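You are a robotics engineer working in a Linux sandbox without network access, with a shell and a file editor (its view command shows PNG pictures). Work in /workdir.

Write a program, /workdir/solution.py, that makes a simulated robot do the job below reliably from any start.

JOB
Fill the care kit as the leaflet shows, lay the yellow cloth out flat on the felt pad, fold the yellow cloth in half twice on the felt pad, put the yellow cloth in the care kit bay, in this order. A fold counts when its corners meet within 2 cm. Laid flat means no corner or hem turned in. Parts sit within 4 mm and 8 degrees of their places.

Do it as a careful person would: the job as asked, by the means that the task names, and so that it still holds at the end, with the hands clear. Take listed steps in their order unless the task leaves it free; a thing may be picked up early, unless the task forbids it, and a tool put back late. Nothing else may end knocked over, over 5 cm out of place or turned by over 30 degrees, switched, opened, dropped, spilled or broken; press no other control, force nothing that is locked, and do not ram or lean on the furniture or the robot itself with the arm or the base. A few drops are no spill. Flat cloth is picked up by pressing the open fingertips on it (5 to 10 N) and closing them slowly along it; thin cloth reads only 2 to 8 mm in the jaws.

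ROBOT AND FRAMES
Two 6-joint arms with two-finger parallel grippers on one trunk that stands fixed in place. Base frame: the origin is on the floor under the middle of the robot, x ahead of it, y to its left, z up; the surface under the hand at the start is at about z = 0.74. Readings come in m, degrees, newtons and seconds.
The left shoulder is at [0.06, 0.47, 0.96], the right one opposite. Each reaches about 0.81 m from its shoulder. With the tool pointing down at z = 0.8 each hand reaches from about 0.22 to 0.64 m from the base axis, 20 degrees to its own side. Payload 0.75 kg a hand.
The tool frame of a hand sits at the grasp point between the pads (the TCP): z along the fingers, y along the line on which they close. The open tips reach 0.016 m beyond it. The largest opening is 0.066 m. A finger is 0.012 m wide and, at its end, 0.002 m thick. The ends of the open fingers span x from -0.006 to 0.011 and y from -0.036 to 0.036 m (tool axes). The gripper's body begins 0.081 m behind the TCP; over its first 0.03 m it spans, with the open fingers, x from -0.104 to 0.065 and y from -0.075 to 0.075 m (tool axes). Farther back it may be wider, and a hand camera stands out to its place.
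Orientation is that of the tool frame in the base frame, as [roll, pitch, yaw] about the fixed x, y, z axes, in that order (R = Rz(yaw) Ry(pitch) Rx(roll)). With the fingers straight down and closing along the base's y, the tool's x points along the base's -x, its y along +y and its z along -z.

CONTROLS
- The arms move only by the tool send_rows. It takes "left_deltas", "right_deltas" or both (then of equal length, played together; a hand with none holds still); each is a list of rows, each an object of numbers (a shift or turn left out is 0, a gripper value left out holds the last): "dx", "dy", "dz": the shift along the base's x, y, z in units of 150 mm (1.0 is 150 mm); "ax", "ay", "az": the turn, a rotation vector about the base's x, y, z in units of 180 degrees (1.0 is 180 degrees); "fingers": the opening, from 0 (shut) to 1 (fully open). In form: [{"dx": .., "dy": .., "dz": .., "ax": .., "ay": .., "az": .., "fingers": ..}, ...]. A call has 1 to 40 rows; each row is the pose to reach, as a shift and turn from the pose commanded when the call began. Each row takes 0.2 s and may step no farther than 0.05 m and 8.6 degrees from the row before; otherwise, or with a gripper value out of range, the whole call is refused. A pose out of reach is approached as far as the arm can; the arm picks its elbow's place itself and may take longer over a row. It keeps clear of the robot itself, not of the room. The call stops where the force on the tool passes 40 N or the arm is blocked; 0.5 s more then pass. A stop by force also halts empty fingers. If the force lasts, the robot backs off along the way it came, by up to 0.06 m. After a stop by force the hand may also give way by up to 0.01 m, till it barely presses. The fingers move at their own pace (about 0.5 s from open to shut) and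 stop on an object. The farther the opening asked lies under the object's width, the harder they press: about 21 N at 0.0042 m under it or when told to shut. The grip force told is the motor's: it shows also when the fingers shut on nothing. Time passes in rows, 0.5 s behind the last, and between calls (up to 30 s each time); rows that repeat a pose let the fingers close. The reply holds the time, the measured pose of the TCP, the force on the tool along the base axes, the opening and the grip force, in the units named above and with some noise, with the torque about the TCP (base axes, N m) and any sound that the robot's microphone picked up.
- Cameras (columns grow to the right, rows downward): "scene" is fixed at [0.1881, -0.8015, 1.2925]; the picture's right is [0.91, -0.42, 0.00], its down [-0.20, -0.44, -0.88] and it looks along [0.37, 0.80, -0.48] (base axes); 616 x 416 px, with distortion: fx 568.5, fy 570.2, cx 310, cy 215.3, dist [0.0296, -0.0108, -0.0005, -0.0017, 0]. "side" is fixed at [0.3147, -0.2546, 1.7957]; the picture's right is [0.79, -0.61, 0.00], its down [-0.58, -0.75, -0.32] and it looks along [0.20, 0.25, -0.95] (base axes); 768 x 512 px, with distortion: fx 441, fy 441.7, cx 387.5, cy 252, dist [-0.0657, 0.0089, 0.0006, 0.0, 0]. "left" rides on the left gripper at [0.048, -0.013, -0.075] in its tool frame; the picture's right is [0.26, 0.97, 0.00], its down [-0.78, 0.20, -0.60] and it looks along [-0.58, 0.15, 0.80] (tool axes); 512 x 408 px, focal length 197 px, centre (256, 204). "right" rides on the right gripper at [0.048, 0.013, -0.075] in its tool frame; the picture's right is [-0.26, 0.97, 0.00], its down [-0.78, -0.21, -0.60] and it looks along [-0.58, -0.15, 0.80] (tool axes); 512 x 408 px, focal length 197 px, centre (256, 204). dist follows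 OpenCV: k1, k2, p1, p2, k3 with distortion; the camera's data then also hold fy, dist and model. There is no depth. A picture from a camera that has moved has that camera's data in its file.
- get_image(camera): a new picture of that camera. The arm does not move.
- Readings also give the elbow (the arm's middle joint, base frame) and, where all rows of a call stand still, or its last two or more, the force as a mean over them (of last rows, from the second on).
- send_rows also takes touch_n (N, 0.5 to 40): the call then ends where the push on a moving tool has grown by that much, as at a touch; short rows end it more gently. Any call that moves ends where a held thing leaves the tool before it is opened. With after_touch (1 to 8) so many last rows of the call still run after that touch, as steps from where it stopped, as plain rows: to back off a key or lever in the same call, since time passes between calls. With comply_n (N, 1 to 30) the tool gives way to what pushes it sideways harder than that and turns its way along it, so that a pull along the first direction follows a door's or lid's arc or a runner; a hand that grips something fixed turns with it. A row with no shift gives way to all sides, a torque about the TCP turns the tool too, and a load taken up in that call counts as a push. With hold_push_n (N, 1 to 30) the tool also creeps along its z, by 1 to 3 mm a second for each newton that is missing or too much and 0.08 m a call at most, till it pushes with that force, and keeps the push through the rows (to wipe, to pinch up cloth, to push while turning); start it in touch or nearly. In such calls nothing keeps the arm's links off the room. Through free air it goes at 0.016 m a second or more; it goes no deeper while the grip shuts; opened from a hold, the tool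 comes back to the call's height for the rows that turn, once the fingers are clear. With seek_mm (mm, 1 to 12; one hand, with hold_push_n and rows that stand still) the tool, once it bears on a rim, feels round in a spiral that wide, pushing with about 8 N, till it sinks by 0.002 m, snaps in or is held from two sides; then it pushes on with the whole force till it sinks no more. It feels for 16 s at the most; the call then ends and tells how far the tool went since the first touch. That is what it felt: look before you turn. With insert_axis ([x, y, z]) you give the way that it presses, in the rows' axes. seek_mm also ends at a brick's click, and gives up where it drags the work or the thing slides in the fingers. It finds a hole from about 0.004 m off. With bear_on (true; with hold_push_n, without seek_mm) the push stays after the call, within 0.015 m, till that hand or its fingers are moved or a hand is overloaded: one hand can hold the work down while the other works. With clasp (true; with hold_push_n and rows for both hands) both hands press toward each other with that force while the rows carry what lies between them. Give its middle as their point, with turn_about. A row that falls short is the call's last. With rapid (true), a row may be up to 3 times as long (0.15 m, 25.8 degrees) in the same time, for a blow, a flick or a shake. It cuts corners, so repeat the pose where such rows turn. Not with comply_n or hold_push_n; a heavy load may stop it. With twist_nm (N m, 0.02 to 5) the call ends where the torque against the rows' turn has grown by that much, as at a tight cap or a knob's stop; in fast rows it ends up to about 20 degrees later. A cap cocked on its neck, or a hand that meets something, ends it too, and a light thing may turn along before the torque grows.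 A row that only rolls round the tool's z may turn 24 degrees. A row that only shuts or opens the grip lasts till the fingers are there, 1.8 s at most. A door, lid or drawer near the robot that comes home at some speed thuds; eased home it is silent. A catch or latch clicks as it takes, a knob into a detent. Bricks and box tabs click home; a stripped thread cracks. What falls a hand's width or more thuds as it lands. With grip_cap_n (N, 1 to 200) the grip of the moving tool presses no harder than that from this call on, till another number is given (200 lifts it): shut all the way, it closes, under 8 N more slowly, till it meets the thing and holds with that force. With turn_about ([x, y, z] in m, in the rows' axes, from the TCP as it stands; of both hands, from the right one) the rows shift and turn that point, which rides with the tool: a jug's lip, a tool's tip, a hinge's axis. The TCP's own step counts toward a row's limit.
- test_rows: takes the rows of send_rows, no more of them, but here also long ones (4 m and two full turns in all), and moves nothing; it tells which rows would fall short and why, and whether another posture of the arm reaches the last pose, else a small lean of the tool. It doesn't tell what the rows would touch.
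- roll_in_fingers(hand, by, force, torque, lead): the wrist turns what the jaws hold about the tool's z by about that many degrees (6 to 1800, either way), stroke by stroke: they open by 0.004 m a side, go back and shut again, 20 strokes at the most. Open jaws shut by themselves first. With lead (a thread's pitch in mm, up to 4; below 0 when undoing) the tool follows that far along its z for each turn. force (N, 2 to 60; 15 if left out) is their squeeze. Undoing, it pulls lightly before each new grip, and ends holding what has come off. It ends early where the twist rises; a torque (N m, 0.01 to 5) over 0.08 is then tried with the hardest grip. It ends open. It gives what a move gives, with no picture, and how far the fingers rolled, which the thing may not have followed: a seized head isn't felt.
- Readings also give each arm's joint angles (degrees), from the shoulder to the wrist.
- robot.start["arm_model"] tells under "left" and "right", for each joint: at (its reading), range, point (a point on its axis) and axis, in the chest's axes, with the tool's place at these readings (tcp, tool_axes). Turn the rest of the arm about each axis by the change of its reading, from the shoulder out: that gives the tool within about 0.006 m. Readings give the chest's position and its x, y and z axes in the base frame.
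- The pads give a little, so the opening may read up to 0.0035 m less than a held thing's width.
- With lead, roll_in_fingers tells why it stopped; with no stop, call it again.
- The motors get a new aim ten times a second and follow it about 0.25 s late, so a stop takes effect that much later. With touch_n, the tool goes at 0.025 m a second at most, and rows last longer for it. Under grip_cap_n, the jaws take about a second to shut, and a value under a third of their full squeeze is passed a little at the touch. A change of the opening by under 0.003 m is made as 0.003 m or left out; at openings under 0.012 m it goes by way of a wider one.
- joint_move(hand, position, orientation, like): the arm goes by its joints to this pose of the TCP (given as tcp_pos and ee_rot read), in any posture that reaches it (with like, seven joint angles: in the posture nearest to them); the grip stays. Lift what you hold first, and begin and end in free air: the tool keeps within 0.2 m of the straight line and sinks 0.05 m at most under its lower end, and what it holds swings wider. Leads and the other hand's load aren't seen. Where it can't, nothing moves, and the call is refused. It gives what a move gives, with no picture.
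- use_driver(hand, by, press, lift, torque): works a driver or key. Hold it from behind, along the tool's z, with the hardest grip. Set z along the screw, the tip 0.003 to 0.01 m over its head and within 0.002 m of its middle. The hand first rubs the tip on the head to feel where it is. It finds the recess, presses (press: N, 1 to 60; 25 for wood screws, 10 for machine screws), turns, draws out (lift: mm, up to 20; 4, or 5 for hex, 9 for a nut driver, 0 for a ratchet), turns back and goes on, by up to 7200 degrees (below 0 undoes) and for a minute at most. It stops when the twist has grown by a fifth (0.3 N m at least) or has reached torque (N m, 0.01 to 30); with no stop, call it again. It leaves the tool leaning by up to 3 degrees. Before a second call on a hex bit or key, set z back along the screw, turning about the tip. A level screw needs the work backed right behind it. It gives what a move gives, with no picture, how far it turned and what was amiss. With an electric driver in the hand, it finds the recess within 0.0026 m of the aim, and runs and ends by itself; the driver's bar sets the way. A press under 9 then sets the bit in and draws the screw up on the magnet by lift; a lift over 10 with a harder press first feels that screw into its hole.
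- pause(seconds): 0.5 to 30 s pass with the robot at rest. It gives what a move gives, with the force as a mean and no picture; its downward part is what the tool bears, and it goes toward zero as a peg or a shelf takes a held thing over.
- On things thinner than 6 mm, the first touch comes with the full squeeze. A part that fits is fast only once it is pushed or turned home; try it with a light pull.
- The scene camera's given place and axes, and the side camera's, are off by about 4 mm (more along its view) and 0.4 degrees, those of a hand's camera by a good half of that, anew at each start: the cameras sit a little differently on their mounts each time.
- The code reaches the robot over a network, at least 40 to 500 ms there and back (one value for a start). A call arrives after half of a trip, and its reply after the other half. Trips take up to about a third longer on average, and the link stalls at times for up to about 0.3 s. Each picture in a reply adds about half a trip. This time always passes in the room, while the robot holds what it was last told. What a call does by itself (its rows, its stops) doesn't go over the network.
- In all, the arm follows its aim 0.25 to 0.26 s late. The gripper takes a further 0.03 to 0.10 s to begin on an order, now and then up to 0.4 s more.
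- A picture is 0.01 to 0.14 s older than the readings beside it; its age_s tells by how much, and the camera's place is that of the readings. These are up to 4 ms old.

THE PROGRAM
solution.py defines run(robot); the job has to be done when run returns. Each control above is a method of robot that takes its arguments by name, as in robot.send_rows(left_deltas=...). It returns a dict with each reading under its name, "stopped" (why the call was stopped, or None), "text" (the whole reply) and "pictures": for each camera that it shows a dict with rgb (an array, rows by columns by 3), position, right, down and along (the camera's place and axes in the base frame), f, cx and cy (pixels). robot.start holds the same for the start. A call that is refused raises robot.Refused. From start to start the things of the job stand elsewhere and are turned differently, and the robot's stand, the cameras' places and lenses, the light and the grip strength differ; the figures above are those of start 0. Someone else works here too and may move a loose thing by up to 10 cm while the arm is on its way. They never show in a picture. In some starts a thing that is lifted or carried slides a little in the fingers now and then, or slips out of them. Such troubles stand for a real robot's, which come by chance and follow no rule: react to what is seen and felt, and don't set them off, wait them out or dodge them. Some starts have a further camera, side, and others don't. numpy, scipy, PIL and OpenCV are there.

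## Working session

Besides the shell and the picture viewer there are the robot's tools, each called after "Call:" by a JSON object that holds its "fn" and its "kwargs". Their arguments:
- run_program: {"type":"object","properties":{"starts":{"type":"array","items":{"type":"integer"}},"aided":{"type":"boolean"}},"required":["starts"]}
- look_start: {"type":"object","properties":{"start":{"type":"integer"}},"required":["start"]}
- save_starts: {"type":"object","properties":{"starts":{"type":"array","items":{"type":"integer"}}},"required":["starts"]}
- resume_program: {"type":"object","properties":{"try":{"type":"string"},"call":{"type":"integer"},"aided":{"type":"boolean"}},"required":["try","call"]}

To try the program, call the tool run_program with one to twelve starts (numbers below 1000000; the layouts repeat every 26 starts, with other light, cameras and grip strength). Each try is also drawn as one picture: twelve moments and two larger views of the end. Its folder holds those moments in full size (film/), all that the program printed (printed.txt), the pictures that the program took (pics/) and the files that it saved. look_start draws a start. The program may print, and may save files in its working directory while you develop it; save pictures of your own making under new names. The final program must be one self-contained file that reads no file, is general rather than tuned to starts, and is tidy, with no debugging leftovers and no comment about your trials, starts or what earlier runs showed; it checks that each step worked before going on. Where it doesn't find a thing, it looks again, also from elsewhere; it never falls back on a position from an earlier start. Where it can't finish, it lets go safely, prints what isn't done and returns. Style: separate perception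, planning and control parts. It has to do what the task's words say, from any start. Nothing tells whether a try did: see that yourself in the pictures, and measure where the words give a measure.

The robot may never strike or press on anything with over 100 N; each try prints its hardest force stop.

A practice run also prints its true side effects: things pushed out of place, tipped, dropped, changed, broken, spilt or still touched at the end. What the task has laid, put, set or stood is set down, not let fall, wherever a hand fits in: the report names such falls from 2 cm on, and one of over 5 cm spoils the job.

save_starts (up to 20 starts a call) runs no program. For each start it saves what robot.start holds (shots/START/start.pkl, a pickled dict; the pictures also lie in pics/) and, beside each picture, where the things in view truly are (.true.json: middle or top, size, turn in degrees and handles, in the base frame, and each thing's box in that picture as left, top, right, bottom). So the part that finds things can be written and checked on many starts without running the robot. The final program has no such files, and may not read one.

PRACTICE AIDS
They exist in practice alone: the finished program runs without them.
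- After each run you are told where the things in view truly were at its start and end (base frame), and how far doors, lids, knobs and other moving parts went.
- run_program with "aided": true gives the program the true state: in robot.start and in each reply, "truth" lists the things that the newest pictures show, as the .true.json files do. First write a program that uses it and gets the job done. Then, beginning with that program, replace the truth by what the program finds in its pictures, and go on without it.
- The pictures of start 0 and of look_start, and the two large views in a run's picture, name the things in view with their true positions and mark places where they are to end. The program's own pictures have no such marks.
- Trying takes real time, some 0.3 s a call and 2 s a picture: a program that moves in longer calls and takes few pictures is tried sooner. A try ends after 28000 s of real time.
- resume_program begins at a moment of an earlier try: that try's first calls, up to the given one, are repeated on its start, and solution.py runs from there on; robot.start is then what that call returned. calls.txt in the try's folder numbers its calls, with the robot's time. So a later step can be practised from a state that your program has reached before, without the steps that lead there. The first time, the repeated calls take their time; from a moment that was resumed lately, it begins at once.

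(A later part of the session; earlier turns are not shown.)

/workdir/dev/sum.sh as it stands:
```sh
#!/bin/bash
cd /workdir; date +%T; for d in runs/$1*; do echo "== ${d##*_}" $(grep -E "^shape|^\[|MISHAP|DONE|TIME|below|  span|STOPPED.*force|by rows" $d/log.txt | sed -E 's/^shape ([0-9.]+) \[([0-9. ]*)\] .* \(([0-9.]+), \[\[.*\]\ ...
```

View /workdir/view/a.png

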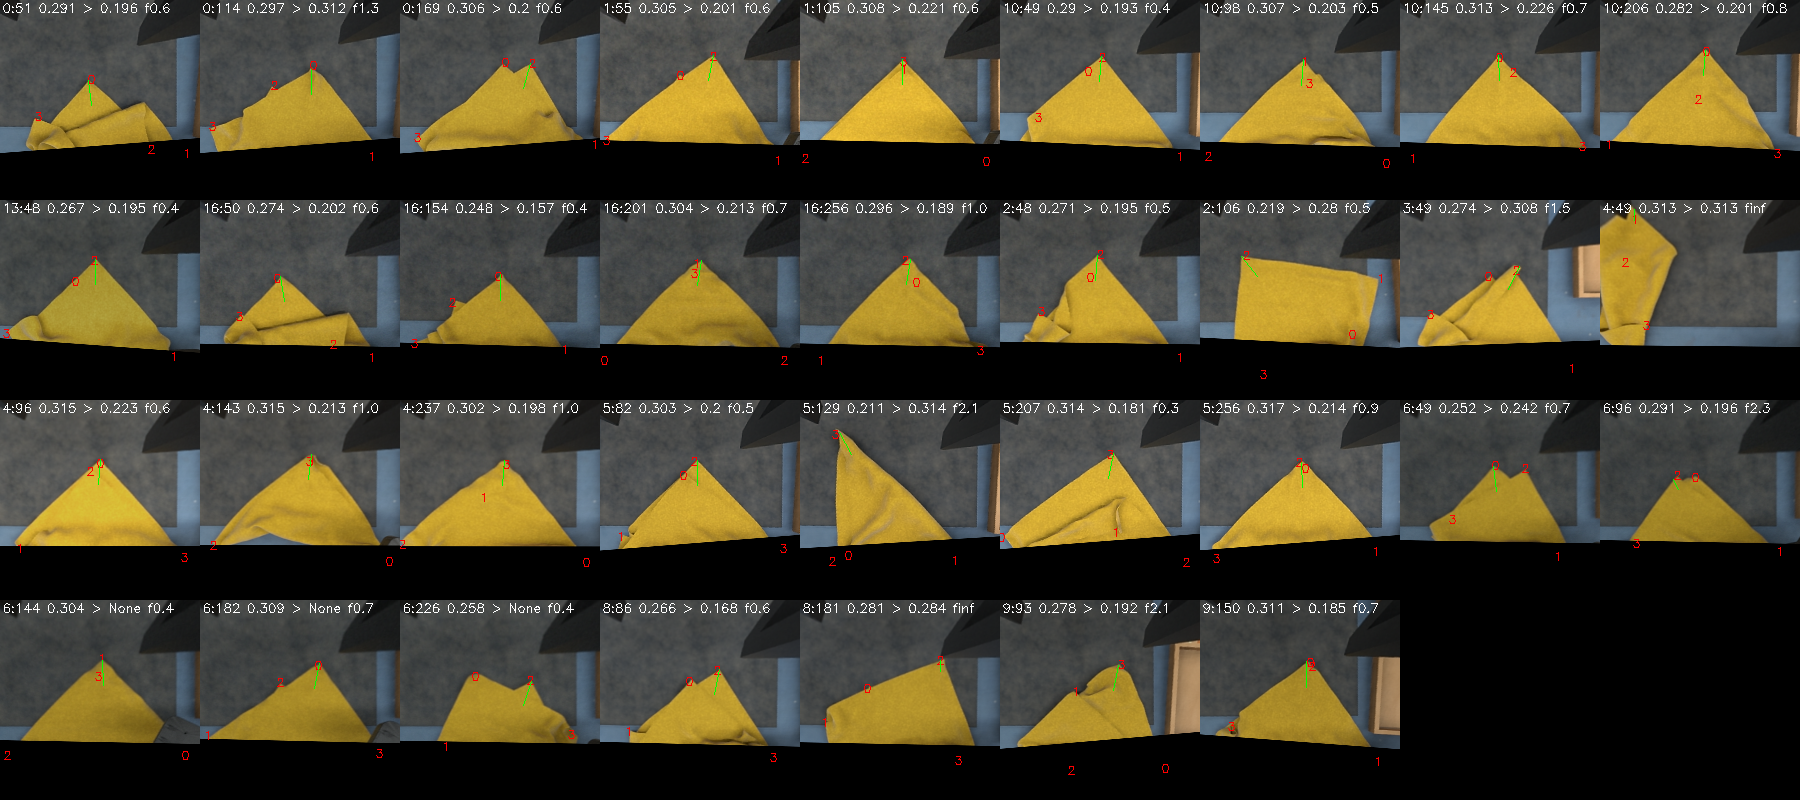

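```bash
cd /workdir/dev; ./sum.sh 101 70; grep -A3 -E "take_apex" ../runs/101_start{1,10,16,4,5,9}/log.txt | grep -c span; for s in 1 10 16 4 5 9; do echo == $s; grep -E "^\[|pinch left" ../runs/101_start$s/log.txt | awk '/take_apex/{n=$1;getline; print n,$0}' | cut -c1-100; done
```

```text
06:24:59
== start0 <0.2 40,89,181> 38:lo 51:apex .291 73:nb .196 MISHAP the cloth is out of reach 87:put_down <0.68 150,253,340> 101:lo 114:apex .297 143:nb .312 156:lo 169:apex .306 190:nb .2 203:lo MISHAP the cloth is out of reach 209:put_down <0.26 52,133,185> 225:lo MISHAP the cloth is out of reach 230:put_down <0.2 63,94,211> 245:lo MISHAP the cloth is out of reach 250:put_down TIME (0.28,[115,129,138,145,167,261])
== start1 <0.2 40,89,181> 36:lo 55:apex .305 77:nb .201 91:lo 105:apex .308 124:nb .221 MISHAP the cloth is out of reach 137:put_down <0.95 255,264,381> 144:slide <0.99 262,271,385> 156:smooth <0.97 255,265,381> 188:flat .205 <0.98 266,267,385> 205:slide <0.98 267,268,383> 216:smooth <0.96 258,263,378> 246:flat .205 TIME (0.98,[267,268,272,272,379,384])
== start10 <0.2 40,89,181> 37:lo 49:apex .29 71:nb .193 84:lo 98:apex .307 118:nb .203 132:lo 145:apex .313 166:nb .226 MISHAP the cloth is out of reach 179:put_down <0.77 193,238,358> 193:lo 206:apex .282 228:nb .201 MISHAP the cloth is out of reach 241:put_down TIME (0.73,[177,234,259,265,301,352])
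== start13 <0.2 40,89,181> 36:lo 48:apex .267 70:nb .195 MISHAP the cloth is out of reach 83:put_down <0.79 216,220,336> 97:lo MISHAP the cloth is out of reach 102:put_down <0.3 71,73,174> 119:lo MISHAP the cloth is out of reach 124:put_down <0.2 44,58,99> 139:lo MISHAP the cloth is out of reach 144:put_down <0.27 62,68,175> 159:lo MISHAP the cloth is out of reach 164:put_down <0.32 28,33,181> 180:lo MISHAP the cloth is out of reach 185:put_down <0.25 31,60,184> 200:lo MISHAP the cloth is out of reach 205:put_down <0.22 30,62,152> 227:lo MISHAP the cloth is out of reach 232:put_down TIME (0.3,[48,80,176,197,222,228])
== start16 <0.2 40,89,181> 37:lo 50:apex .274 71:nb .202 MISHAP the cloth is out of reach 84:put_down <0.68 122,244,342> 98:lo MISHAP the cloth is out of reach 103:put_down <0.32 66,86,217> 119:lo MISHAP the cloth is out of reach 124:put_down <0.31 18,48,171> 140:lo 154:apex .248 175:nb .157 187:lo 201:apex .304 229:nb .213 243:lo 256:apex .296 278:nb .189 MISHAP no two nbing corners are found 291:put_down TIME (0.66,[156,199,223,246,249,329])
== start2 <0.2 40,89,181> 36:lo 48:apex .271 68:nb .195 MISHAP the cloth is out of reach 80:put_down <0.71 204,252,367> 94:lo 106:apex .219 125:nb .28 146:flat .204 <0.95 214,233,377> 162:smooth MISHAP the corner is no longer where it was 173:put_down <0.94 215,225,377> 191:flat .2 <0.97 239,246,377> 208:smooth <0.95 237,238,373> 237:flat .199 TIME (0.94,[227,236,262,270,323,376])
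== start3 <0.2 40,89,181> 36:lo 49:apex .274 70:nb .308 85:lo MISHAP the cloth is out of reach 105:put_down <0.38 39,124,325> 121:lo MISHAP the cloth is out of reach 127:put_down <0.23 24,96,167> 142:lo MISHAP the cloth is out of reach 147:put_down <0.46 59,125,315> 163:lo MISHAP the cloth is out of reach 168:put_down <0.28 76,91,276> 183:lo MISHAP the cloth is out of reach 188:put_down <0.31 66,67,230> 203:lo MISHAP the cloth is out of reach 208:put_down TIME (0.29,[35,68,82,92,138,167])
== start4 <0.2 40,89,181> 37:lo 49:apex .313 71:nb .313 83:lo 96:apex .315 116:nb .223 130:lo 143:apex .315 162:nb .213 MISHAP the cloth is out of reach 175:put_down <0.84 174,232,340> MISHAP the cloth is out of reach 184:put_down <0.84 174,232,340> MISHAP the cloth is out of reach 187:put_down <0.84 174,232,340> MISHAP the cloth is out of reach 190:put_down <0.84 174,232,340> MISHAP the cloth is out of reach 193:put_down <0.84 174,232,340> MISHAP the cloth is out of reach 196:put_down <0.84 174,232,340> MISHAP the cloth is out of reach 199:put_down <0.84 174,232,340> MISHAP the cloth is out of reach 202:put_down <0.84 174,232,340> MISHAP the cloth is out of reach 205:put_down <0.84 174,232,340> MISHAP the cloth is out of reach 208:put_down <0.84 174,232,340> MISHAP the cloth is out of reach 211:put_down <0.84 174,232,340> MISHAP the cloth is out of reach 214:put_down <0.84 174,232,340> 225:lo 237:apex .302 258:nb .198 271:lo MISHAP the cloth is not in the fingers 285:put_down TIME (0.39,[66,132,139,192,204,322])
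== start5 <0.2 40,89,181> 36:lo MISHAP the cloth is not in the fingers 48:put_down <0.34 102,139,274> 68:lo 82:apex .303 103:nb .2 116:lo 129:apex .211 147:nb .314 168:flat .192 <0.5 29,241,341> 192:lo (right hand): the force on the tool passed its limit 207:apex .314 230:nb .181 242:lo 256:apex .317 277:nb .214 291:lo MISHAP the cloth is out of reach 297:put_down TIME (0.24,[15,74,192,197,214,214])
== start6 <0.2 40,89,181> 37:lo 49:apex .252 69:nb .242 82:lo 96:apex .291 117:nb .196 129:lo 144:apex .304 MISHAP the cloth is out of reach 155:put_down <0.5 37,236,362> 168:lo 182:apex .309 MISHAP a pose on the way is out of reach 198:put_down <0.53 85,179,340> 212:lo 226:apex .258 MISHAP a pose on the way is out of reach 242:put_down TIME (0.48,[113,127,153,215,223,259])
== start8 <0.2 40,89,181> 37:lo MISHAP the cloth is out of reach 56:put_down <0.45 45,93,216> 71:lo (right hand): the force on the tool passed its limit 86:apex .266 107:nb .168 MISHAP the cloth is out of reach 120:put_down <0.51 108,138,261> 134:lo MISHAP the cloth is out of reach 151:put_down <0.34 54,128,266> 167:lo 181:apex .281 200:nb .284 222:flat .194 <0.94 262,262,386> 239:smooth MISHAP the cloth is out of reach 239:put_down TIME (0.94,[262,262,264,270,362,386])
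== start9 <0.2 40,89,181> 36:lo MISHAP the cloth is out of reach 41:put_down <0.4 86,88,215> 58:lo MISHAP the cloth is out of reach 63:put_down <0.31 59,77,168> 80:lo 93:apex .278 115:nb .192 128:lo 150:apex .311 171:nb .185 184:lo MISHAP the cloth is out of reach 190:put_down <0.2 21,55,169> 206:lo MISHAP the cloth is out of reach 211:put_down TIME (0.2,[25,47,136,161,180,205])
20
== 1
[55]   pinch left 0.3 [23, 2, -14] [3.0, 2.0, 3.0] gap 0.0028
[105]   pinch left 0.3 [4, -3, -10] [5.0, 4.0, 3.0] gap 0.0022
== 10
[49]   pinch left 0.2 [20, -13, -16] [7.0, -0.0, 8.0] gap 0.0024
[98]   pinch left 0.2 [26, 1, -24] [8.0, -2.0, 9.0] gap 0.0027
[145]   pinch left 0.5 [17, -1, -16] [6.0, -3.0, 8.0] gap 0.0031
[206]   pinch left 0.5 [19, 7, -7] [8.0, 1.0, 8.0] gap 0.0031
== 16
[50]   pinch left 0.3 [25, 5, -20] [4.0, 1.0, 4.0] gap 0.0025
[154]   pinch left 0.4 [23, 1, -18] [3.0, 2.0, 3.0] gap 0.0025
[201]   pinch left 0.7 [16, -10, -6] [4.0, 3.0, 4.0] gap 0.0
[256]   pinch left 0.7 [35, -14, -4] [4.0, 2.0, 4.0] gap 0.0028
== 4
[49]   pinch left None [16, 4, -4] [2.0, 4.0, 3.0] gap 0.0026
[96]   pinch left 0.3 [14, -1, -20] [5.0, 3.0, 5.0] gap 0.0015
[143]   pinch left 1.3 [23, -1, -31] [4.0, 3.0, 4.0] gap 0.0026
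[237]   pinch left 0.9 [27, -2, -16] [3.0, 0.0, 4.0] gap 0.0022
== 5
[82]   pinch left 0.4 [20, -6, -16] [4.0, 3.0, 4.0] gap 0.0035
[129]   pinch left 1.2 [19, -14, -28] [3.0, 5.0, 2.0] gap 0.0019
[207]   pinch left 0.3 [22, -8, -12] [2.0, 0.0, 3.0] gap 0.0022
[256]   pinch left 0.6 [23, 0, -13] [2.0, 1.0, 4.0] gap 0.0035
== 9
[93]   pinch left 1.7 [31, 15, -4] [2.0, 1.0, 2.0] gap 0.0018
[150]   pinch left 0.6 [18, -1, -23] [4.0, 0.0, 4.0] gap 0.0035
```

Call:
{"fn": "run_program", "kwargs": {"starts": [0,1,2,3,4,5,6,8,9,10,13,16], "aided": true}}

```text
start 0: the program ran to its end; ended at 624 s after 353 calls; force stops 0; side effects: none; picture: runs/102_start0/film.png
truly, at the start (base frame, m): care kit tray middle [0.501, -0.112, 0.753], turned -95.0 degrees; small oil bottle middle [0.746, -0.207, 0.783], turned -114.0 degrees; beeswax tin middle [0.707, -0.355, 0.752], turned -89.0 degrees; round wax dauber middle [0.672, -0.287, 0.776], turned -94.0 degrees; cork rubbing block middle [0.628, -0.389, 0.756], turned -110.0 degrees; cream filler stick middle [0.456, -0.35, 0.774], turned -77.0 degrees; orange filler stick middle [0.485, -0.291, 0.774], turned -77.0 degrees; red filler stick middle [0.496, -0.34, 0.774], turned -77.0 degrees; black filler stick middle [0.444, -0.301, 0.774], turned -77.0 degrees; yellow cloth middle [0.54, 0.24, 0.763], its own corners [[0.505, 0.229, 0.744], [0.56, 0.159, 0.744], [0.48, 0.21, 0.769], [0.612, 0.332, 0.748]], 20% lying open; felt pad top [0.555, 0.215, 0.743], turned -90.0 degrees; care kit bay top [0.448, -0.107, 0.746], turned -95.0 degrees; wax stick block middle [0.47, -0.32, 0.749], turned -77.0 degrees
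truly, at the end (base frame, m): care kit tray middle [0.501, -0.112, 0.753], turned -95.0 degrees; small oil bottle middle [0.746, -0.207, 0.783], turned -114.0 degrees; beeswax tin middle [0.707, -0.355, 0.752], turned -89.0 degrees; round wax dauber middle [0.672, -0.287, 0.776], turned -94.0 degrees; cork rubbing block middle [0.628, -0.389, 0.756], turned -110.0 degrees; cream filler stick middle [0.456, -0.35, 0.774], turned -77.0 degrees; orange filler stick middle [0.485, -0.291, 0.774], turned -77.0 degrees; red filler stick middle [0.496, -0.34, 0.774], turned -77.0 degrees; black filler stick middle [0.444, -0.301, 0.774], turned -77.0 degrees; yellow cloth middle [0.439, 0.149, 0.744], its own corners [[0.319, 0.302, 0.744], [0.302, 0.039, 0.741], [0.555, -0.004, 0.744], [0.586, 0.263, 0.744]], 97% lying open; felt pad top [0.555, 0.215, 0.743], turned -90.0 degrees; care kit bay top [0.448, -0.107, 0.746], turned -95.0 degrees; wax stick block middle [0.47, -0.32, 0.749], turned -77.0 degrees
real 1493 sim 624.2 calls 353 pics 66

start 1: the program ran to its end; ended at 736 s after 380 calls; force stops 1, the hardest at 40 N; side effects: none; picture: runs/102_start1/film.png
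truly, at the start (base frame, m): care kit tray middle [0.507, -0.142, 0.753], turned -90.0 degrees; small oil bottle middle [0.735, -0.321, 0.783], turned -107.0 degrees; beeswax tin middle [0.681, -0.426, 0.752], turned -116.0 degrees; round wax dauber middle [0.59, -0.329, 0.776], turned -96.0 degrees; cork rubbing block middle [0.611, -0.442, 0.756], turned -103.0 degrees; cream filler stick middle [0.459, -0.397, 0.774], turned -86.0 degrees; orange filler stick middle [0.497, -0.344, 0.774], turned -86.0 degrees; red filler stick middle [0.501, -0.394, 0.774], turned -86.0 degrees; black filler stick middle [0.455, -0.347, 0.774], turned -86.0 degrees; yellow cloth middle [0.539, 0.19, 0.763], its own corners [[0.505, 0.179, 0.744], [0.56, 0.109, 0.744], [0.48, 0.16, 0.769], [0.612, 0.282, 0.748]], 20% lying open; felt pad top [0.555, 0.165, 0.743], turned -90.0 degrees; care kit bay top [0.453, -0.143, 0.746], turned -90.0 degrees; wax stick block middle [0.478, -0.37, 0.749], turned -86.0 degrees
truly, at the end (base frame, m): care kit tray middle [0.507, -0.142, 0.753], turned -90.0 degrees; small oil bottle middle [0.735, -0.321, 0.783], turned -107.0 degrees; beeswax tin middle [0.681, -0.426, 0.752], turned -116.0 degrees; round wax dauber middle [0.59, -0.329, 0.776], turned -96.0 degrees; cork rubbing block middle [0.611, -0.442, 0.756], turned -103.0 degrees; cream filler stick middle [0.459, -0.397, 0.774], turned -86.0 degrees; orange filler stick middle [0.497, -0.344, 0.774], turned -86.0 degrees; red filler stick middle [0.501, -0.394, 0.774], turned -86.0 degrees; black filler stick middle [0.455, -0.347, 0.774], turned -86.0 degrees; yellow cloth middle [0.436, 0.118, 0.749], its own corners [[0.341, 0.095, 0.741], [0.439, -0.046, 0.741], [0.549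, 0.056, 0.752], [0.443, 0.286, 0.744]], 69% lying open; felt pad top [0.555, 0.165, 0.743], turned -90.0 degrees; care kit bay top [0.453, -0.143, 0.746], turned -90.0 degrees
real 1932 sim 735.5 calls 380 pics 64

start 2: the program ran to its end; ended at 859 s after 395 calls; force stops 1, the hardest at 40 N; side effects: none; picture: runs/102_start2/film.png
truly, at the start (base frame, m): care kit tray middle [0.493, -0.066, 0.753], turned -86.0 degrees; small oil bottle middle [0.761, -0.21, 0.783], turned -106.0 degrees; beeswax tin middle [0.686, -0.246, 0.752], turned -94.0 degrees; round wax dauber middle [0.613, -0.239, 0.776], turned -73.0 degrees; cork rubbing block middle [0.578, -0.328, 0.756], turned -51.0 degrees; cream filler stick middle [0.425, -0.289, 0.774], turned -64.0 degrees; orange filler stick middle [0.44, -0.225, 0.774], turned -64.0 degrees; red filler stick middle [0.462, -0.27, 0.774], turned -64.0 degrees; black filler stick middle [0.403, -0.244, 0.774], turned -64.0 degrees; yellow cloth middle [0.54, 0.29, 0.763], its own corners [[0.505, 0.279, 0.744], [0.56, 0.209, 0.744], [0.48, 0.26, 0.769], [0.612, 0.382, 0.748]], 20% lying open; felt pad top [0.555, 0.265, 0.743], turned -90.0 degrees; care kit bay top [0.439, -0.07, 0.746], turned -86.0 degrees
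truly, at the end (base frame, m): care kit tray middle [0.493, -0.066, 0.753], turned -86.0 degrees; small oil bottle middle [0.761, -0.21, 0.783], turned -106.0 degrees; beeswax tin middle [0.686, -0.246, 0.752], turned -94.0 degrees; round wax dauber middle [0.613, -0.239, 0.776], turned -73.0 degrees; cork rubbing block middle [0.578, -0.328, 0.756], turned -51.0 degrees; cream filler stick middle [0.425, -0.289, 0.774], turned -64.0 degrees; orange filler stick middle [0.44, -0.225, 0.774], turned -64.0 degrees; red filler stick middle [0.462, -0.27, 0.774], turned -64.0 degrees; black filler stick middle [0.403, -0.244, 0.774], turned -64.0 degrees; yellow cloth middle [0.417, 0.233, 0.745], its own corners [[0.272, 0.106, 0.747], [0.329, 0.35, 0.741], [0.551, 0.364, 0.744], [0.546, 0.096, 0.744]], 91% lying open; felt pad top [0.555, 0.265, 0.743], turned -90.0 degrees; care kit bay top [0.439, -0.07, 0.746], turned -86.0 degrees; wax stick block middle [0.433, -0.257, 0.749], turned -64.0 degrees
real 2129 sim 858.9 calls 395 pics 66

start 3: the program ran to its end; ended at 484 s after 279 calls; force stops 0; side effects: none; picture: runs/102_start3/film.png
truly, at the start (base frame, m): care kit tray middle [0.575, 0.036, 0.753], turned -89.0 degrees; small oil bottle middle [0.692, -0.1, 0.783], turned -89.0 degrees; beeswax tin middle [0.664, -0.165, 0.752], turned -72.0 degrees; round wax dauber middle [0.494, -0.097, 0.776], turned -114.0 degrees; cork rubbing block middle [0.558, -0.234, 0.756], turned -62.0 degrees; cream filler stick middle [0.345, -0.166, 0.774], turned -97.0 degrees; orange filler stick middle [0.392, -0.121, 0.774], turned -97.0 degrees; red filler stick middle [0.387, -0.171, 0.774], turned -97.0 degrees; black filler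 stick middle [0.351, -0.116, 0.774], turned -97.0 degrees; yellow cloth middle [0.54, 0.39, 0.763], its own corners [[0.505, 0.379, 0.744], [0.56, 0.309, 0.744], [0.48, 0.36, 0.769], [0.612, 0.482, 0.748]], 20% lying open; felt pad top [0.555, 0.365, 0.743], turned -90.0 degrees; care kit bay top [0.521, 0.035, 0.746], turned -89.0 degrees; blue marking crayon middle [0.31, -0.97, 0.748], turned -90.0 degrees
truly, at the end (base frame, m): care kit tray middle [0.575, 0.036, 0.753], turned -89.0 degrees; small oil bottle middle [0.692, -0.1, 0.783], turned -89.0 degrees; beeswax tin middle [0.664, -0.165, 0.752], turned -72.0 degrees; round wax dauber middle [0.494, -0.097, 0.776], turned -114.0 degrees; cork rubbing block middle [0.558, -0.234, 0.756], turned -62.0 degrees; cream filler stick middle [0.345, -0.166, 0.774], turned -97.0 degrees; orange filler stick middle [0.392, -0.121, 0.774], turned -97.0 degrees; red filler stick middle [0.387, -0.171, 0.774], turned -97.0 degrees; black filler stick middle [0.351, -0.116, 0.774], turned -97.0 degrees; yellow cloth middle [0.54, 0.369, 0.744], its own corners [[0.622, 0.196, 0.753], [0.717, 0.453, 0.744], [0.457, 0.539, 0.744], [0.368, 0.28, 0.743]], 99% lying open; felt pad top [0.555, 0.365, 0.743], turned -90.0 degrees; care kit bay top [0.521, 0.035, 0.746], turned -89.0 degrees; wax stick block middle [0.369, -0.143, 0.749], turned -97.0 degrees; leaflet middle [0.856, 0.24, 0.873], turned -90.0 degrees
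real 862 sim 483.7 calls 279 pics 67

start 4: the program ran to its end; ended at 486 s after 239 calls; force stops 0; side effects: none; picture: runs/102_start4/film.png
truly, at the start (base frame, m): care kit tray middle [0.479, -0.076, 0.753], turned -89.0 degrees; small oil bottle middle [0.715, -0.228, 0.783], turned -79.0 degrees; beeswax tin middle [0.737, -0.297, 0.752], turned -79.0 degrees; round wax dauber middle [0.702, -0.158, 0.776], turned -101.0 degrees; cork rubbing block middle [0.639, -0.268, 0.756], turned -125.0 degrees; cream filler stick middle [0.465, -0.304, 0.774], turned -91.0 degrees; orange filler stick middle [0.508, -0.255, 0.774], turned -91.0 degrees; red filler stick middle [0.507, -0.305, 0.774], turned -91.0 degrees; black filler stick middle [0.466, -0.254, 0.774], turned -91.0 degrees; yellow cloth middle [0.54, 0.29, 0.763], its own corners [[0.505, 0.279, 0.744], [0.56, 0.209, 0.744], [0.48, 0.26, 0.769], [0.612, 0.382, 0.748]], 20% lying open; felt pad top [0.555, 0.265, 0.743], turned -90.0 degrees; care kit bay top [0.425, -0.077, 0.746], turned -89.0 degrees
truly, at the end (base frame, m): care kit tray middle [0.479, -0.076, 0.753], turned -89.0 degrees; small oil bottle middle [0.715, -0.228, 0.783], turned -79.0 degrees; beeswax tin middle [0.737, -0.297, 0.752], turned -79.0 degrees; round wax dauber middle [0.702, -0.158, 0.776], turned -101.0 degrees; cork rubbing block middle [0.639, -0.268, 0.756], turned -125.0 degrees; cream filler stick middle [0.465, -0.304, 0.774], turned -91.0 degrees; orange filler stick middle [0.508, -0.255, 0.774], turned -91.0 degrees; red filler stick middle [0.507, -0.305, 0.774], turned -91.0 degrees; black filler stick middle [0.466, -0.254, 0.774], turned -91.0 degrees; yellow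 cloth middle [0.506, 0.26, 0.749], its own corners [[0.406, 0.4, 0.744], [0.533, 0.372, 0.757], [0.467, 0.152, 0.751], [0.4, 0.137, 0.744]], 62% lying open; felt pad top [0.555, 0.265, 0.743], turned -90.0 degrees; care kit bay top [0.425, -0.077, 0.746], turned -89.0 degrees; leaflet middle [0.848, 0.113, 0.873], turned -92.0 degrees; wax stick block middle [0.487, -0.279, 0.749], turned -91.0 degrees
real 1136 sim 485.8 calls 239 pics 47

start 5: the program ran to its end; ended at 710 s after 396 calls; force stops 0; side effects: none; picture: runs/102_start5/film.png
truly, at the start (base frame, m): care kit tray middle [0.518, -0.095, 0.753], turned -93.0 degrees; small oil bottle middle [0.682, -0.248, 0.783], turned -70.0 degrees; beeswax tin middle [0.628, -0.343, 0.752], turned -80.0 degrees; round wax dauber middle [0.541, -0.276, 0.776], turned -91.0 degrees; cork rubbing block middle [0.523, -0.351, 0.756], turned -86.0 degrees; cream filler stick middle [0.42, -0.332, 0.774], turned -96.0 degrees; orange filler stick middle [0.466, -0.286, 0.774], turned -96.0 degrees; red filler stick middle [0.461, -0.336, 0.774], turned -96.0 degrees; black filler stick middle [0.425, -0.282, 0.774], turned -96.0 degrees; yellow cloth middle [0.54, 0.24, 0.763], its own corners [[0.505, 0.229, 0.744], [0.56, 0.159, 0.744], [0.48, 0.21, 0.769], [0.612, 0.332, 0.748]], 20% lying open; felt pad top [0.555, 0.215, 0.743], turned -90.0 degrees; care kit bay top [0.464, -0.092, 0.746], turned -93.0 degrees; wax stick block middle [0.443, -0.309, 0.749], turned -96.0 degrees
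truly, at the end (base frame, m): care kit tray middle [0.518, -0.095, 0.753], turned -93.0 degrees; small oil bottle middle [0.682, -0.248, 0.783], turned -70.0 degrees; beeswax tin middle [0.628, -0.343, 0.752], turned -80.0 degrees; round wax dauber middle [0.541, -0.276, 0.776], turned -91.0 degrees; cork rubbing block middle [0.523, -0.351, 0.756], turned -86.0 degrees; cream filler stick middle [0.42, -0.332, 0.774], turned -96.0 degrees; orange filler stick middle [0.466, -0.286, 0.774], turned -96.0 degrees; red filler stick middle [0.461, -0.336, 0.774], turned -96.0 degrees; black filler stick middle [0.425, -0.282, 0.774], turned -96.0 degrees; yellow cloth middle [0.449, 0.137, 0.752], its own corners [[0.457, 0.319, 0.75], [0.583, 0.087, 0.744], [0.436, -0.032, 0.78], [0.318, 0.161, 0.741]], 68% lying open; felt pad top [0.555, 0.215, 0.743], turned -90.0 degrees; care kit bay top [0.464, -0.092, 0.746], turned -93.0 degrees; leaflet middle [0.844, 0.111, 0.873], turned -91.0 degrees; wax stick block middle [0.443, -0.309, 0.749], turned -96.0 degrees
real 1626 sim 710.3 calls 396 pics 73

start 6: the program ran to its end; ended at 623 s after 293 calls; force stops 0; side effects: none; picture: runs/102_start6/film.png
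truly, at the start (base frame, m): care kit tray middle [0.545, -0.154, 0.753], turned -90.0 degrees; small oil bottle middle [0.753, -0.283, 0.783], turned -113.0 degrees; beeswax tin middle [0.691, -0.365, 0.752], turned -61.0 degrees; round wax dauber middle [0.595, -0.332, 0.776], turned -106.0 degrees; cork rubbing block middle [0.56, -0.396, 0.756], turned -77.0 degrees; cream filler stick middle [0.454, -0.367, 0.774], turned -66.0 degrees; orange filler stick middle [0.472, -0.304, 0.774], turned -66.0 degrees; red filler stick middle [0.492, -0.349, 0.774], turned -66.0 degrees; black filler stick middle [0.434, -0.321, 0.774], turned -66.0 degrees; yellow cloth middle [0.539, 0.19, 0.763], its own corners [[0.505, 0.179, 0.744], [0.56, 0.109, 0.744], [0.48, 0.16, 0.769], [0.612, 0.282, 0.748]], 20% lying open; felt pad top [0.555, 0.165, 0.743], turned -90.0 degrees; care kit bay top [0.491, -0.154, 0.746], turned -90.0 degrees; wax stick block middle [0.463, -0.335, 0.749], turned -66.0 degrees
truly, at the end (base frame, m): care kit tray middle [0.545, -0.154, 0.753], turned -90.0 degrees; small oil bottle middle [0.753, -0.283, 0.783], turned -113.0 degrees; beeswax tin middle [0.691, -0.365, 0.752], turned -61.0 degrees; round wax dauber middle [0.595, -0.332, 0.776], turned -106.0 degrees; cork rubbing block middle [0.56, -0.396, 0.756], turned -77.0 degrees; cream filler stick middle [0.454, -0.367, 0.774], turned -66.0 degrees; orange filler stick middle [0.472, -0.304, 0.774], turned -66.0 degrees; red filler stick middle [0.492, -0.349, 0.774], turned -66.0 degrees; black filler stick middle [0.434, -0.321, 0.774], turned -66.0 degrees; yellow cloth middle [0.472, 0.151, 0.749], its own corners [[0.402, 0.27, 0.748], [0.398, 0.259, 0.757], [0.429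, 0.002, 0.749], [0.426, 0.02, 0.744]], 44% lying open; felt pad top [0.555, 0.165, 0.743], turned -90.0 degrees; care kit bay top [0.491, -0.154, 0.746], turned -90.0 degrees; wax stick block middle [0.463, -0.335, 0.749], turned -66.0 degrees; leaflet middle [0.842, 0.069, 0.873], turned -91.0 degrees
real 1337 sim 623.1 calls 293 pics 57

start 8: the program ran to its end; ended at 562 s after 309 calls; force stops 1, the hardest at 40 N; side effects: none; picture: runs/102_start8/film.png
truly, at the start (base frame, m): care kit tray middle [0.501, -0.068, 0.753], turned -88.0 degrees; small oil bottle middle [0.675, -0.223, 0.783], turned -107.0 degrees; beeswax tin middle [0.674, -0.323, 0.752], turned -101.0 degrees; round wax dauber middle [0.491, -0.203, 0.776], turned -105.0 degrees; cork rubbing block middle [0.581, -0.309, 0.756], turned -119.0 degrees; cream filler stick middle [0.392, -0.267, 0.774], turned -87.0 degrees; orange filler stick middle [0.432, -0.215, 0.774], turned -87.0 degrees; red filler stick middle [0.434, -0.265, 0.774], turned -87.0 degrees; black filler stick middle [0.39, -0.217, 0.774], turned -87.0 degrees; yellow cloth middle [0.54, 0.29, 0.763], its own corners [[0.505, 0.279, 0.744], [0.56, 0.209, 0.744], [0.48, 0.26, 0.769], [0.612, 0.382, 0.748]], 20% lying open; felt pad top [0.555, 0.265, 0.743], turned -90.0 degrees; care kit bay top [0.447, -0.07, 0.746], turned -88.0 degrees; orange pocket tape middle [0.248, -1.06, 0.753], turned -90.0 degrees
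truly, at the end (base frame, m): care kit tray middle [0.501, -0.068, 0.753], turned -88.0 degrees; small oil bottle middle [0.675, -0.223, 0.783], turned -107.0 degrees; beeswax tin middle [0.674, -0.323, 0.752], turned -101.0 degrees; round wax dauber middle [0.491, -0.203, 0.776], turned -105.0 degrees; cork rubbing block middle [0.581, -0.309, 0.756], turned -119.0 degrees; cream filler stick middle [0.392, -0.267, 0.774], turned -87.0 degrees; orange filler stick middle [0.432, -0.215, 0.774], turned -87.0 degrees; red filler stick middle [0.434, -0.265, 0.774], turned -87.0 degrees; black filler stick middle [0.39, -0.217, 0.774], turned -87.0 degrees; yellow cloth middle [0.431, 0.213, 0.745], its own corners [[0.306, 0.357, 0.741], [0.568, 0.327, 0.746], [0.553, 0.067, 0.747], [0.292, 0.089, 0.744]], 96% lying open; felt pad top [0.555, 0.265, 0.743], turned -90.0 degrees; care kit bay top [0.447, -0.07, 0.746], turned -88.0 degrees; wax stick block middle [0.412, -0.241, 0.749], turned -87.0 degrees
real 1354 sim 561.5 calls 309 pics 53

start 9: the program ran to its end; ended at 564 s after 266 calls; force stops 0; side effects: ck cloth is still touched; picture: runs/102_start9/film.png
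truly, at the start (base frame, m): care kit tray middle [0.492, 0.053, 0.753], turned -93.0 degrees; small oil bottle middle [0.648, -0.123, 0.783], turned -64.0 degrees; beeswax tin middle [0.634, -0.238, 0.752], turned -118.0 degrees; round wax dauber middle [0.506, -0.122, 0.776], turned -83.0 degrees; cork rubbing block middle [0.54, -0.239, 0.756], turned -57.0 degrees; cream filler stick middle [0.368, -0.146, 0.774], turned -93.0 degrees; orange filler stick middle [0.413, -0.099, 0.774], turned -93.0 degrees; red filler stick middle [0.41, -0.148, 0.774], turned -93.0 degrees; black filler stick middle [0.371, -0.096, 0.774], turned -93.0 degrees; yellow cloth middle [0.54, 0.39, 0.763], its own corners [[0.505, 0.379, 0.744], [0.56, 0.309, 0.744], [0.48, 0.36, 0.769], [0.612, 0.482, 0.748]], 20% lying open; felt pad top [0.555, 0.365, 0.743], turned -90.0 degrees; care kit bay top [0.438, 0.056, 0.746], turned -93.0 degrees; wax stick block middle [0.391, -0.122, 0.749], turned -93.0 degrees
truly, at the end (base frame, m): care kit tray middle [0.492, 0.053, 0.753], turned -93.0 degrees; small oil bottle middle [0.648, -0.123, 0.783], turned -64.0 degrees; beeswax tin middle [0.634, -0.238, 0.752], turned -118.0 degrees; round wax dauber middle [0.506, -0.122, 0.776], turned -83.0 degrees; cork rubbing block middle [0.54, -0.239, 0.756], turned -57.0 degrees; cream filler stick middle [0.368, -0.146, 0.774], turned -93.0 degrees; orange filler stick middle [0.413, -0.099, 0.774], turned -93.0 degrees; red filler stick middle [0.41, -0.148, 0.774], turned -93.0 degrees; black filler stick middle [0.371, -0.096, 0.774], turned -93.0 degrees; yellow cloth middle [0.625, 0.128, 0.908], its own corners [[0.606, 0.095, 0.971], [0.609, 0.117, 0.794], [0.65, 0.127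, 0.755], [0.682, 0.081, 0.908]], 13% lying open; felt pad top [0.555, 0.365, 0.743], turned -90.0 degrees; care kit bay top [0.438, 0.056, 0.746], turned -93.0 degrees; leaflet middle [0.846, 0.243, 0.873], turned -93.0 degrees; wax stick block middle [0.391, -0.122, 0.749], turned -93.0 degrees
real 1514 sim 564.2 calls 266 pics 47

start 10: the program ran to its end; ended at 510 s after 235 calls; force stops 0; side effects: none; picture: runs/102_start10/film.png
truly, at the start (base frame, m): care kit tray middle [0.482, -0.046, 0.753], turned -92.0 degrees; small oil bottle middle [0.753, -0.198, 0.783], turned -123.0 degrees; beeswax tin middle [0.671, -0.272, 0.752], turned -58.0 degrees; round wax dauber middle [0.525, -0.186, 0.776], turned -69.0 degrees; cork rubbing block middle [0.596, -0.218, 0.756], turned -68.0 degrees; cream filler stick middle [0.421, -0.313, 0.774], turned -56.0 degrees; orange filler stick middle [0.428, -0.248, 0.774], turned -56.0 degrees; red filler stick middle [0.456, -0.289, 0.774], turned -56.0 degrees; black filler stick middle [0.393, -0.271, 0.774], turned -56.0 degrees; yellow cloth middle [0.54, 0.29, 0.763], its own corners [[0.505, 0.279, 0.744], [0.56, 0.209, 0.744], [0.48, 0.26, 0.769], [0.612, 0.382, 0.748]], 20% lying open; felt pad top [0.555, 0.265, 0.743], turned -90.0 degrees; care kit bay top [0.428, -0.044, 0.746], turned -92.0 degrees; orange pocket tape middle [0.248, -1.06, 0.753], turned -90.0 degrees; blue marking crayon middle [0.31, -1.07, 0.748], turned -90.0 degrees
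truly, at the end (base frame, m): care kit tray middle [0.482, -0.046, 0.753], turned -92.0 degrees; small oil bottle middle [0.753, -0.198, 0.783], turned -123.0 degrees; beeswax tin middle [0.671, -0.272, 0.752], turned -58.0 degrees; round wax dauber middle [0.525, -0.186, 0.776], turned -69.0 degrees; cork rubbing block middle [0.596, -0.218, 0.756], turned -68.0 degrees; cream filler stick middle [0.421, -0.313, 0.774], turned -56.0 degrees; orange filler stick middle [0.428, -0.248, 0.774], turned -56.0 degrees; red filler stick middle [0.456, -0.289, 0.774], turned -56.0 degrees; black filler stick middle [0.393, -0.271, 0.774], turned -56.0 degrees; yellow cloth middle [0.428, 0.226, 0.747], its own corners [[0.568, 0.339, 0.745], [0.334, 0.372, 0.751], [0.272, 0.116, 0.745], [0.526, 0.115, 0.744]], 84% lying open; felt pad top [0.555, 0.265, 0.743], turned -90.0 degrees; care kit bay top [0.428, -0.044, 0.746], turned -92.0 degrees; wax stick block middle [0.424, -0.28, 0.749], turned -56.0 degrees
real 1202 sim 510.1 calls 235 pics 41

start 13: the program ran to its end; ended at 522 s after 299 calls; force stops 0; side effects: none; picture: runs/102_start13/film.png
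truly, at the start (base frame, m): care kit tray middle [0.562, -0.122, 0.753], turned -91.0 degrees; small oil bottle middle [0.792, -0.271, 0.783], turned -71.0 degrees; beeswax tin middle [0.707, -0.3, 0.752], turned -73.0 degrees; round wax dauber middle [0.603, -0.283, 0.776], turned -112.0 degrees; cork rubbing block middle [0.562, -0.363, 0.756], turned -119.0 degrees; cream filler stick middle [0.415, -0.337, 0.774], turned -74.0 degrees; orange filler stick middle [0.441, -0.277, 0.774], turned -74.0 degrees; red filler stick middle [0.455, -0.325, 0.774], turned -74.0 degrees; black filler stick middle [0.401, -0.289, 0.774], turned -74.0 degrees; yellow cloth middle [0.589, 0.24, 0.763], its own corners [[0.555, 0.229, 0.744], [0.61, 0.159, 0.744], [0.53, 0.21, 0.769], [0.662, 0.332, 0.748]], 20% lying open; felt pad top [0.605, 0.215, 0.743], turned -90.0 degrees; care kit bay top [0.508, -0.122, 0.746], turned -91.0 degrees; wax stick block middle [0.428, -0.307, 0.749], turned -74.0 degrees
truly, at the end (base frame, m): care kit tray middle [0.562, -0.122, 0.753], turned -91.0 degrees; small oil bottle middle [0.792, -0.271, 0.783], turned -71.0 degrees; beeswax tin middle [0.707, -0.3, 0.752], turned -73.0 degrees; round wax dauber middle [0.603, -0.283, 0.776], turned -112.0 degrees; cork rubbing block middle [0.562, -0.363, 0.756], turned -119.0 degrees; cream filler stick middle [0.415, -0.337, 0.774], turned -74.0 degrees; orange filler stick middle [0.441, -0.277, 0.774], turned -74.0 degrees; red filler stick middle [0.455, -0.325, 0.774], turned -74.0 degrees; black filler stick middle [0.401, -0.289, 0.774], turned -74.0 degrees; yellow cloth middle [0.478, 0.158, 0.744], its own corners [[0.335, 0.028, 0.741], [0.359, 0.295, 0.753], [0.62,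 0.287, 0.75], [0.604, 0.021, 0.753]], 98% lying open; felt pad top [0.605, 0.215, 0.743], turned -90.0 degrees; care kit bay top [0.508, -0.122, 0.746], turned -91.0 degrees; wax stick block middle [0.428, -0.307, 0.749], turned -74.0 degrees
real 1147 sim 522.1 calls 299 pics 54

start 16: the program ran to its end; ended at 511 s after 257 calls; force stops 1, the hardest at 40 N; side effects: none; picture: runs/102_start16/film.png
truly, at the start (base frame, m): care kit tray middle [0.515, -0.061, 0.753], turned -85.0 degrees; small oil bottle middle [0.727, -0.144, 0.783], turned -94.0 degrees; beeswax tin middle [0.651, -0.327, 0.752], turned -58.0 degrees; round wax dauber middle [0.558, -0.222, 0.776], turned -66.0 degrees; cork rubbing block middle [0.557, -0.338, 0.756], turned -73.0 degrees; cream filler stick middle [0.39, -0.269, 0.774], turned -114.0 degrees; orange filler stick middle [0.448, -0.24, 0.774], turned -114.0 degrees; red filler stick middle [0.428, -0.286, 0.774], turned -114.0 degrees; black filler stick middle [0.41, -0.223, 0.774], turned -114.0 degrees; yellow cloth middle [0.54, 0.29, 0.763], its own corners [[0.505, 0.279, 0.744], [0.56, 0.209, 0.744], [0.48, 0.26, 0.769], [0.612, 0.382, 0.748]], 20% lying open; felt pad top [0.555, 0.265, 0.743], turned -90.0 degrees; care kit bay top [0.461, -0.066, 0.746], turned -85.0 degrees; wax stick block middle [0.419, -0.255, 0.749], turned -114.0 degrees
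truly, at the end (base frame, m): care kit tray middle [0.523, -0.061, 0.753], turned -86.0 degrees; small oil bottle middle [0.727, -0.144, 0.783], turned -94.0 degrees; beeswax tin middle [0.651, -0.327, 0.752], turned -58.0 degrees; round wax dauber middle [0.558, -0.222, 0.776], turned -66.0 degrees; cork rubbing block middle [0.557, -0.338, 0.756], turned -73.0 degrees; cream filler stick middle [0.39, -0.269, 0.774], turned -114.0 degrees; orange filler stick middle [0.448, -0.24, 0.774], turned -114.0 degrees; red filler stick middle [0.428, -0.286, 0.774], turned -114.0 degrees; black filler stick middle [0.41, -0.223, 0.774], turned -114.0 degrees; yellow cloth middle [0.377, 0.262, 0.764], its own corners [[0.353, 0.266, 0.746], [0.325, 0.248, 0.741], [0.436, 0.248, 0.747], [0.395, 0.269, 0.746]], 19% lying open; felt pad top [0.555, 0.265, 0.743], turned -90.0 degrees; care kit bay top [0.469, -0.065, 0.746], turned -86.0 degrees; wax stick block middle [0.419, -0.255, 0.749], turned -114.0 degrees
real 1352 sim 510.6 calls 257 pics 47
```

```bash
cd /workdir/dev; ./sum.sh 102 70; head -60 /tmp/load.txt | cut -c1-100 | awk 'NR%7==2 || NR%7==4'
```

```text
07:02:38
== start0 <0.2 40,89,181> 37:lo 51:apex .304 75:nb .216 96:flat .219 <1.0 256,272,384> 113:slide <0.99 258,260,384> 124:slide <1.0 257,261,384> 135:slide <1.0 259,261,385> 145:fold_once .215 166:lower_hem below [([31,142,-3],1.6,[-6,14,-18]),([-19,-126,-3],1.6,[2,0,-4])] .217 178:lower_hem below [([49,129,-3],1.8,[-5,12,-18]),([-16,-132,-3],0.9,[7,-4,-4])] .214 189:lower_hem below [([38,129,-3],1.8,[-6,12,-19]),([-12,-134,-3],1.2,[4,-1,-4])] .214 200:lower_hem below [([36,130,-3],1.5,[-6,13,-19]),([-7,-135,-3],1,[6,-2,-4])] MISHAP the lower corners don't lie open 205:put_down <0.59 64,116,285> 223:lo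 243:apex .211 264:nb .095 276:lo 295:apex .303 317:nb .212 339:flat .204 TIME (0.97,[257,264,269,270,362,386])
== start1 <0.2 40,89,181> 36:lo 50:apex .296 75:nb .218 88:lo STOPPED stopped (right hand): the force on the tool passed its limit MISHAP stopped (right hand): the force on the tool passed its limit at 103:put_down <0.23 17,89,156> 118:lo MISHAP the cloth is out of reach 131:put_down <0.22 20,63,97> 146:lo MISHAP the cloth is out of reach 158:put_down <0.17 19,28,164> 173:lo MISHAP the cloth is out of reach 185:put_down <0.16 18,38,169> 199:lo MISHAP the cloth is out of reach 211:put_down <0.14 12,27,92> 225:lo 243:apex .219 265:nb .084 277:lo 291:apex .277 315:nb .197 329:lo 342:apex .315 363:nb .193 MISHAP no two nbing corners are found 376:put_down TIME (0.69,[150,172,212,217,253,332])
== start10 <0.2 40,89,181> 36:lo 55:apex MISHAP the cloth is not in the fingers 57:put_down <0.43 83,129,326> 77:lo 91:apex .279 115:nb .205 138:flat .207 <0.93 244,265,381> 164:lo 178:apex .277 201:nb .197 221:flat .192 TIME (0.84,[228,236,254,263,321,371])
== start13 <0.2 40,89,181> 36:lo 50:apex .271 73:nb .199 94:flat .22 <0.98 264,270,388> 113:slide <0.98 265,266,388> 125:slide <0.98 265,269,386> 137:fold_once .214 159:lower_hem MISHAP a pose on the way is out of reach 159:put_down <0.57 72,94,289> 176:lo 190:apex .306 220:nb .224 242:flat .225 <0.95 250,266,372> 260:slide <0.97 262,264,379> 285:flat .206 TIME (0.98,[261,266,268,269,368,385])
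== start16 <0.2 40,89,181> 44:lo 64:apex .292 87:nb .201 99:lo (right hand): the force on the tool passed its limit MISHAP stopped in row 4 (right hand): the force on the tool passed its 118:put_down <0.32 54,129,329> 134:lo MISHAP the cloth is out of reach 147:put_down <0.18 31,83,121> 161:lo MISHAP the cloth is out of reach 173:put_down <0.16 41,41,135> 188:lo MISHAP the cloth is out of reach 200:put_down <0.18 32,58,122> 214:lo MISHAP the cloth is out of reach 226:put_down <0.2 27,38,97> 240:lo MISHAP the cloth is out of reach 252:put_down TIME (0.19,[34,42,46,73,85,111])
== start2 <0.2 40,89,181> 37:lo MISHAP the cloth is not in the fingers 40:put_down <0.34 68,74,169> 54:lo 72:apex .265 94:nb .194 108:lo MISHAP the cloth is out of reach 121:put_down <0.26 71,80,182> 135:lo MISHAP the cloth is out of reach 147:put_down <0.19 31,46,147> 161:lo MISHAP the cloth is out of reach 173:put_down <0.18 37,44,119> 188:lo MISHAP the cloth is out of reach 200:put_down <0.2 33,64,160> 214:lo 233:apex .305 254:nb .191 268:lo 283:apex .303 306:nb .194 319:lo 338:apex .185 358:nb .311 (right hand): the force on the tool passed its limit 381:flat .204 TIME (0.91,[222,251,268,274,334,380])
== start3 <0.2 40,89,181> 36:lo 49:apex .295 74:nb .208 94:flat .215 <0.92 227,249,389> 113:slide <0.92 227,250,387> 123:slide <0.98 266,270,389> 136:slide <0.99 267,272,391> 148:fold_once 148:slide <0.99 269,269,392> 167:slide <0.99 267,273,390> 180:slide <0.99 268,272,390> 194:slide <0.99 267,274,390> 206:slide <0.99 268,272,390> 221:slide <1.0 267,273,388> 233:slide <1.0 268,271,390> 245:slide <1.0 267,273,389> 258:slide <0.99 268,271,390> 270:slide TIME (0.99,[268,274,274,274,381,390])
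== start4 <0.2 40,89,181> 44:lo 57:apex .294 81:nb .199 93:lo 113:apex .319 134:nb .205 155:flat .225 <0.97 259,265,382> 173:slide <0.97 260,261,384> 184:slide <0.97 261,264,387> 196:fold_once .216 217:lower_hem below [([-1,151,-3],0.4,[3,1,-5]),([17,-137,-3],1.7,[13,-26,-4])] .219 229:lower_hem below [([-0,155,-3],0.5,[2,2,-4]),([58,-136,-3],1.3,[65,-27,-4])] MISHAP the cloth can't be carried there 234:put_down TIME (0.62,[69,131,230,255,263,270])
== start5 <0.2 40,89,181> 36:lo 49:apex .288 73:nb .193 93:flat .202 <0.93 225,262,379> 109:slide <0.95 225,262,381> 132:flat .206 <1.0 271,271,389> 149:slide <0.99 265,271,387> 159:fold_once .211 180:lower_hem below [None,([-42,-118,-3],1.1,[-28,-17,-4])] .209 191:lower_hem below [None,([-52,-141,-3],2.6,[-30,-33,-4])] .212 203:lower_hem below [None,([-49,-143,-3],2.5,[-30,-34,-4])] .21 214:lower_hem below [None,([-48,-151,-3],2.7,[-28,-39,-4])] MISHAP the lower corners don't lie open 219:put_down <0.48 35,85,269> 237:lo 250:apex .309 271:nb .197 284:lo 303:apex .192 323:nb .308 338:lo 358:apex .305 380:nb .188 MISHAP no two nbing corners are found 392:put_down TIME (0.68,[193,211,230,264,275,353])
== start6 <0.2 40,89,181> 37:lo 56:apex .246 78:nb .211 92:lo 112:apex .311 134:nb .205 154:flat .211 <0.94 247,269,381> 171:slide <0.96 250,270,384> 195:flat .197 <0.98 267,270,383> 212:slide <0.98 266,267,380> 225:fold_once .208 246:lower_hem below [([-2,118,-3],1.2,[-16,0,-17]),([21,-139,-3],0.4,[-3,-3,-5])] .212 258:lower_hem below [([6,120,-3],1,[-15,0,-19]),([24,-129,-3],0.4,[-5,-1,-5])] .211 269:lower_hem below [([4,121,-3],1.2,[-15,-1,-19]),([25,-132,-3],0.4,[-3,-4,-5])] .21 280:lower_hem below [([-6,124,-3],1.4,[-15,0,-18]),([18,-132,-3],0.4,[-4,-5,-5])] TIME (0.44,[15,19,241,251,259,269])
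== start8 <0.2 40,89,181> 36:lo 50:apex .248 71:nb .18 91:flat .198 <0.52 55,188,322> 115:lo (right hand): the force on the tool passed its limit 130:apex .271 151:nb .151 170:flat .206 <0.86 210,245,381> 187:slide <0.87 211,245,379> 211:flat .211 MISHAP the cloth is not in the fingers 220:put_down <0.89 240,245,383> 239:lo 254:apex .269 276:nb .172 296:flat .203 TIME (0.96,[260,262,264,268,364,381])
== start9 <0.2 40,89,181> MISHAP the cloth is not in the fingers 37:put_down <0.2 35,91,177> 52:lo 72:apex .302 95:nb .191 108:lo 122:apex .287 144:nb .197 158:lo 179:apex .228 200:nb .098 MISHAP no two nbing corners are found 212:put_down <0.28 40,66,211> 225:lo 246:apex .154 MISHAP the cloth is out of reach 260:put_down MISHAP2 the cloth can't be carried there
0.69 0.37 0.33 2/129 13808
0.28 0.31 0.31 2/125 13904
0.87 0.47 0.37 12/176 14009
2.92 1.30 0.67 2/188 14027
1.67 1.23 0.69 3/188 14034
1.12 1.15 0.70 2/188 14040
0.63 0.99 0.67 1/188 14047
0.36 0.85 0.64 3/188 14053
0.65 0.84 0.65 1/187 14059
```

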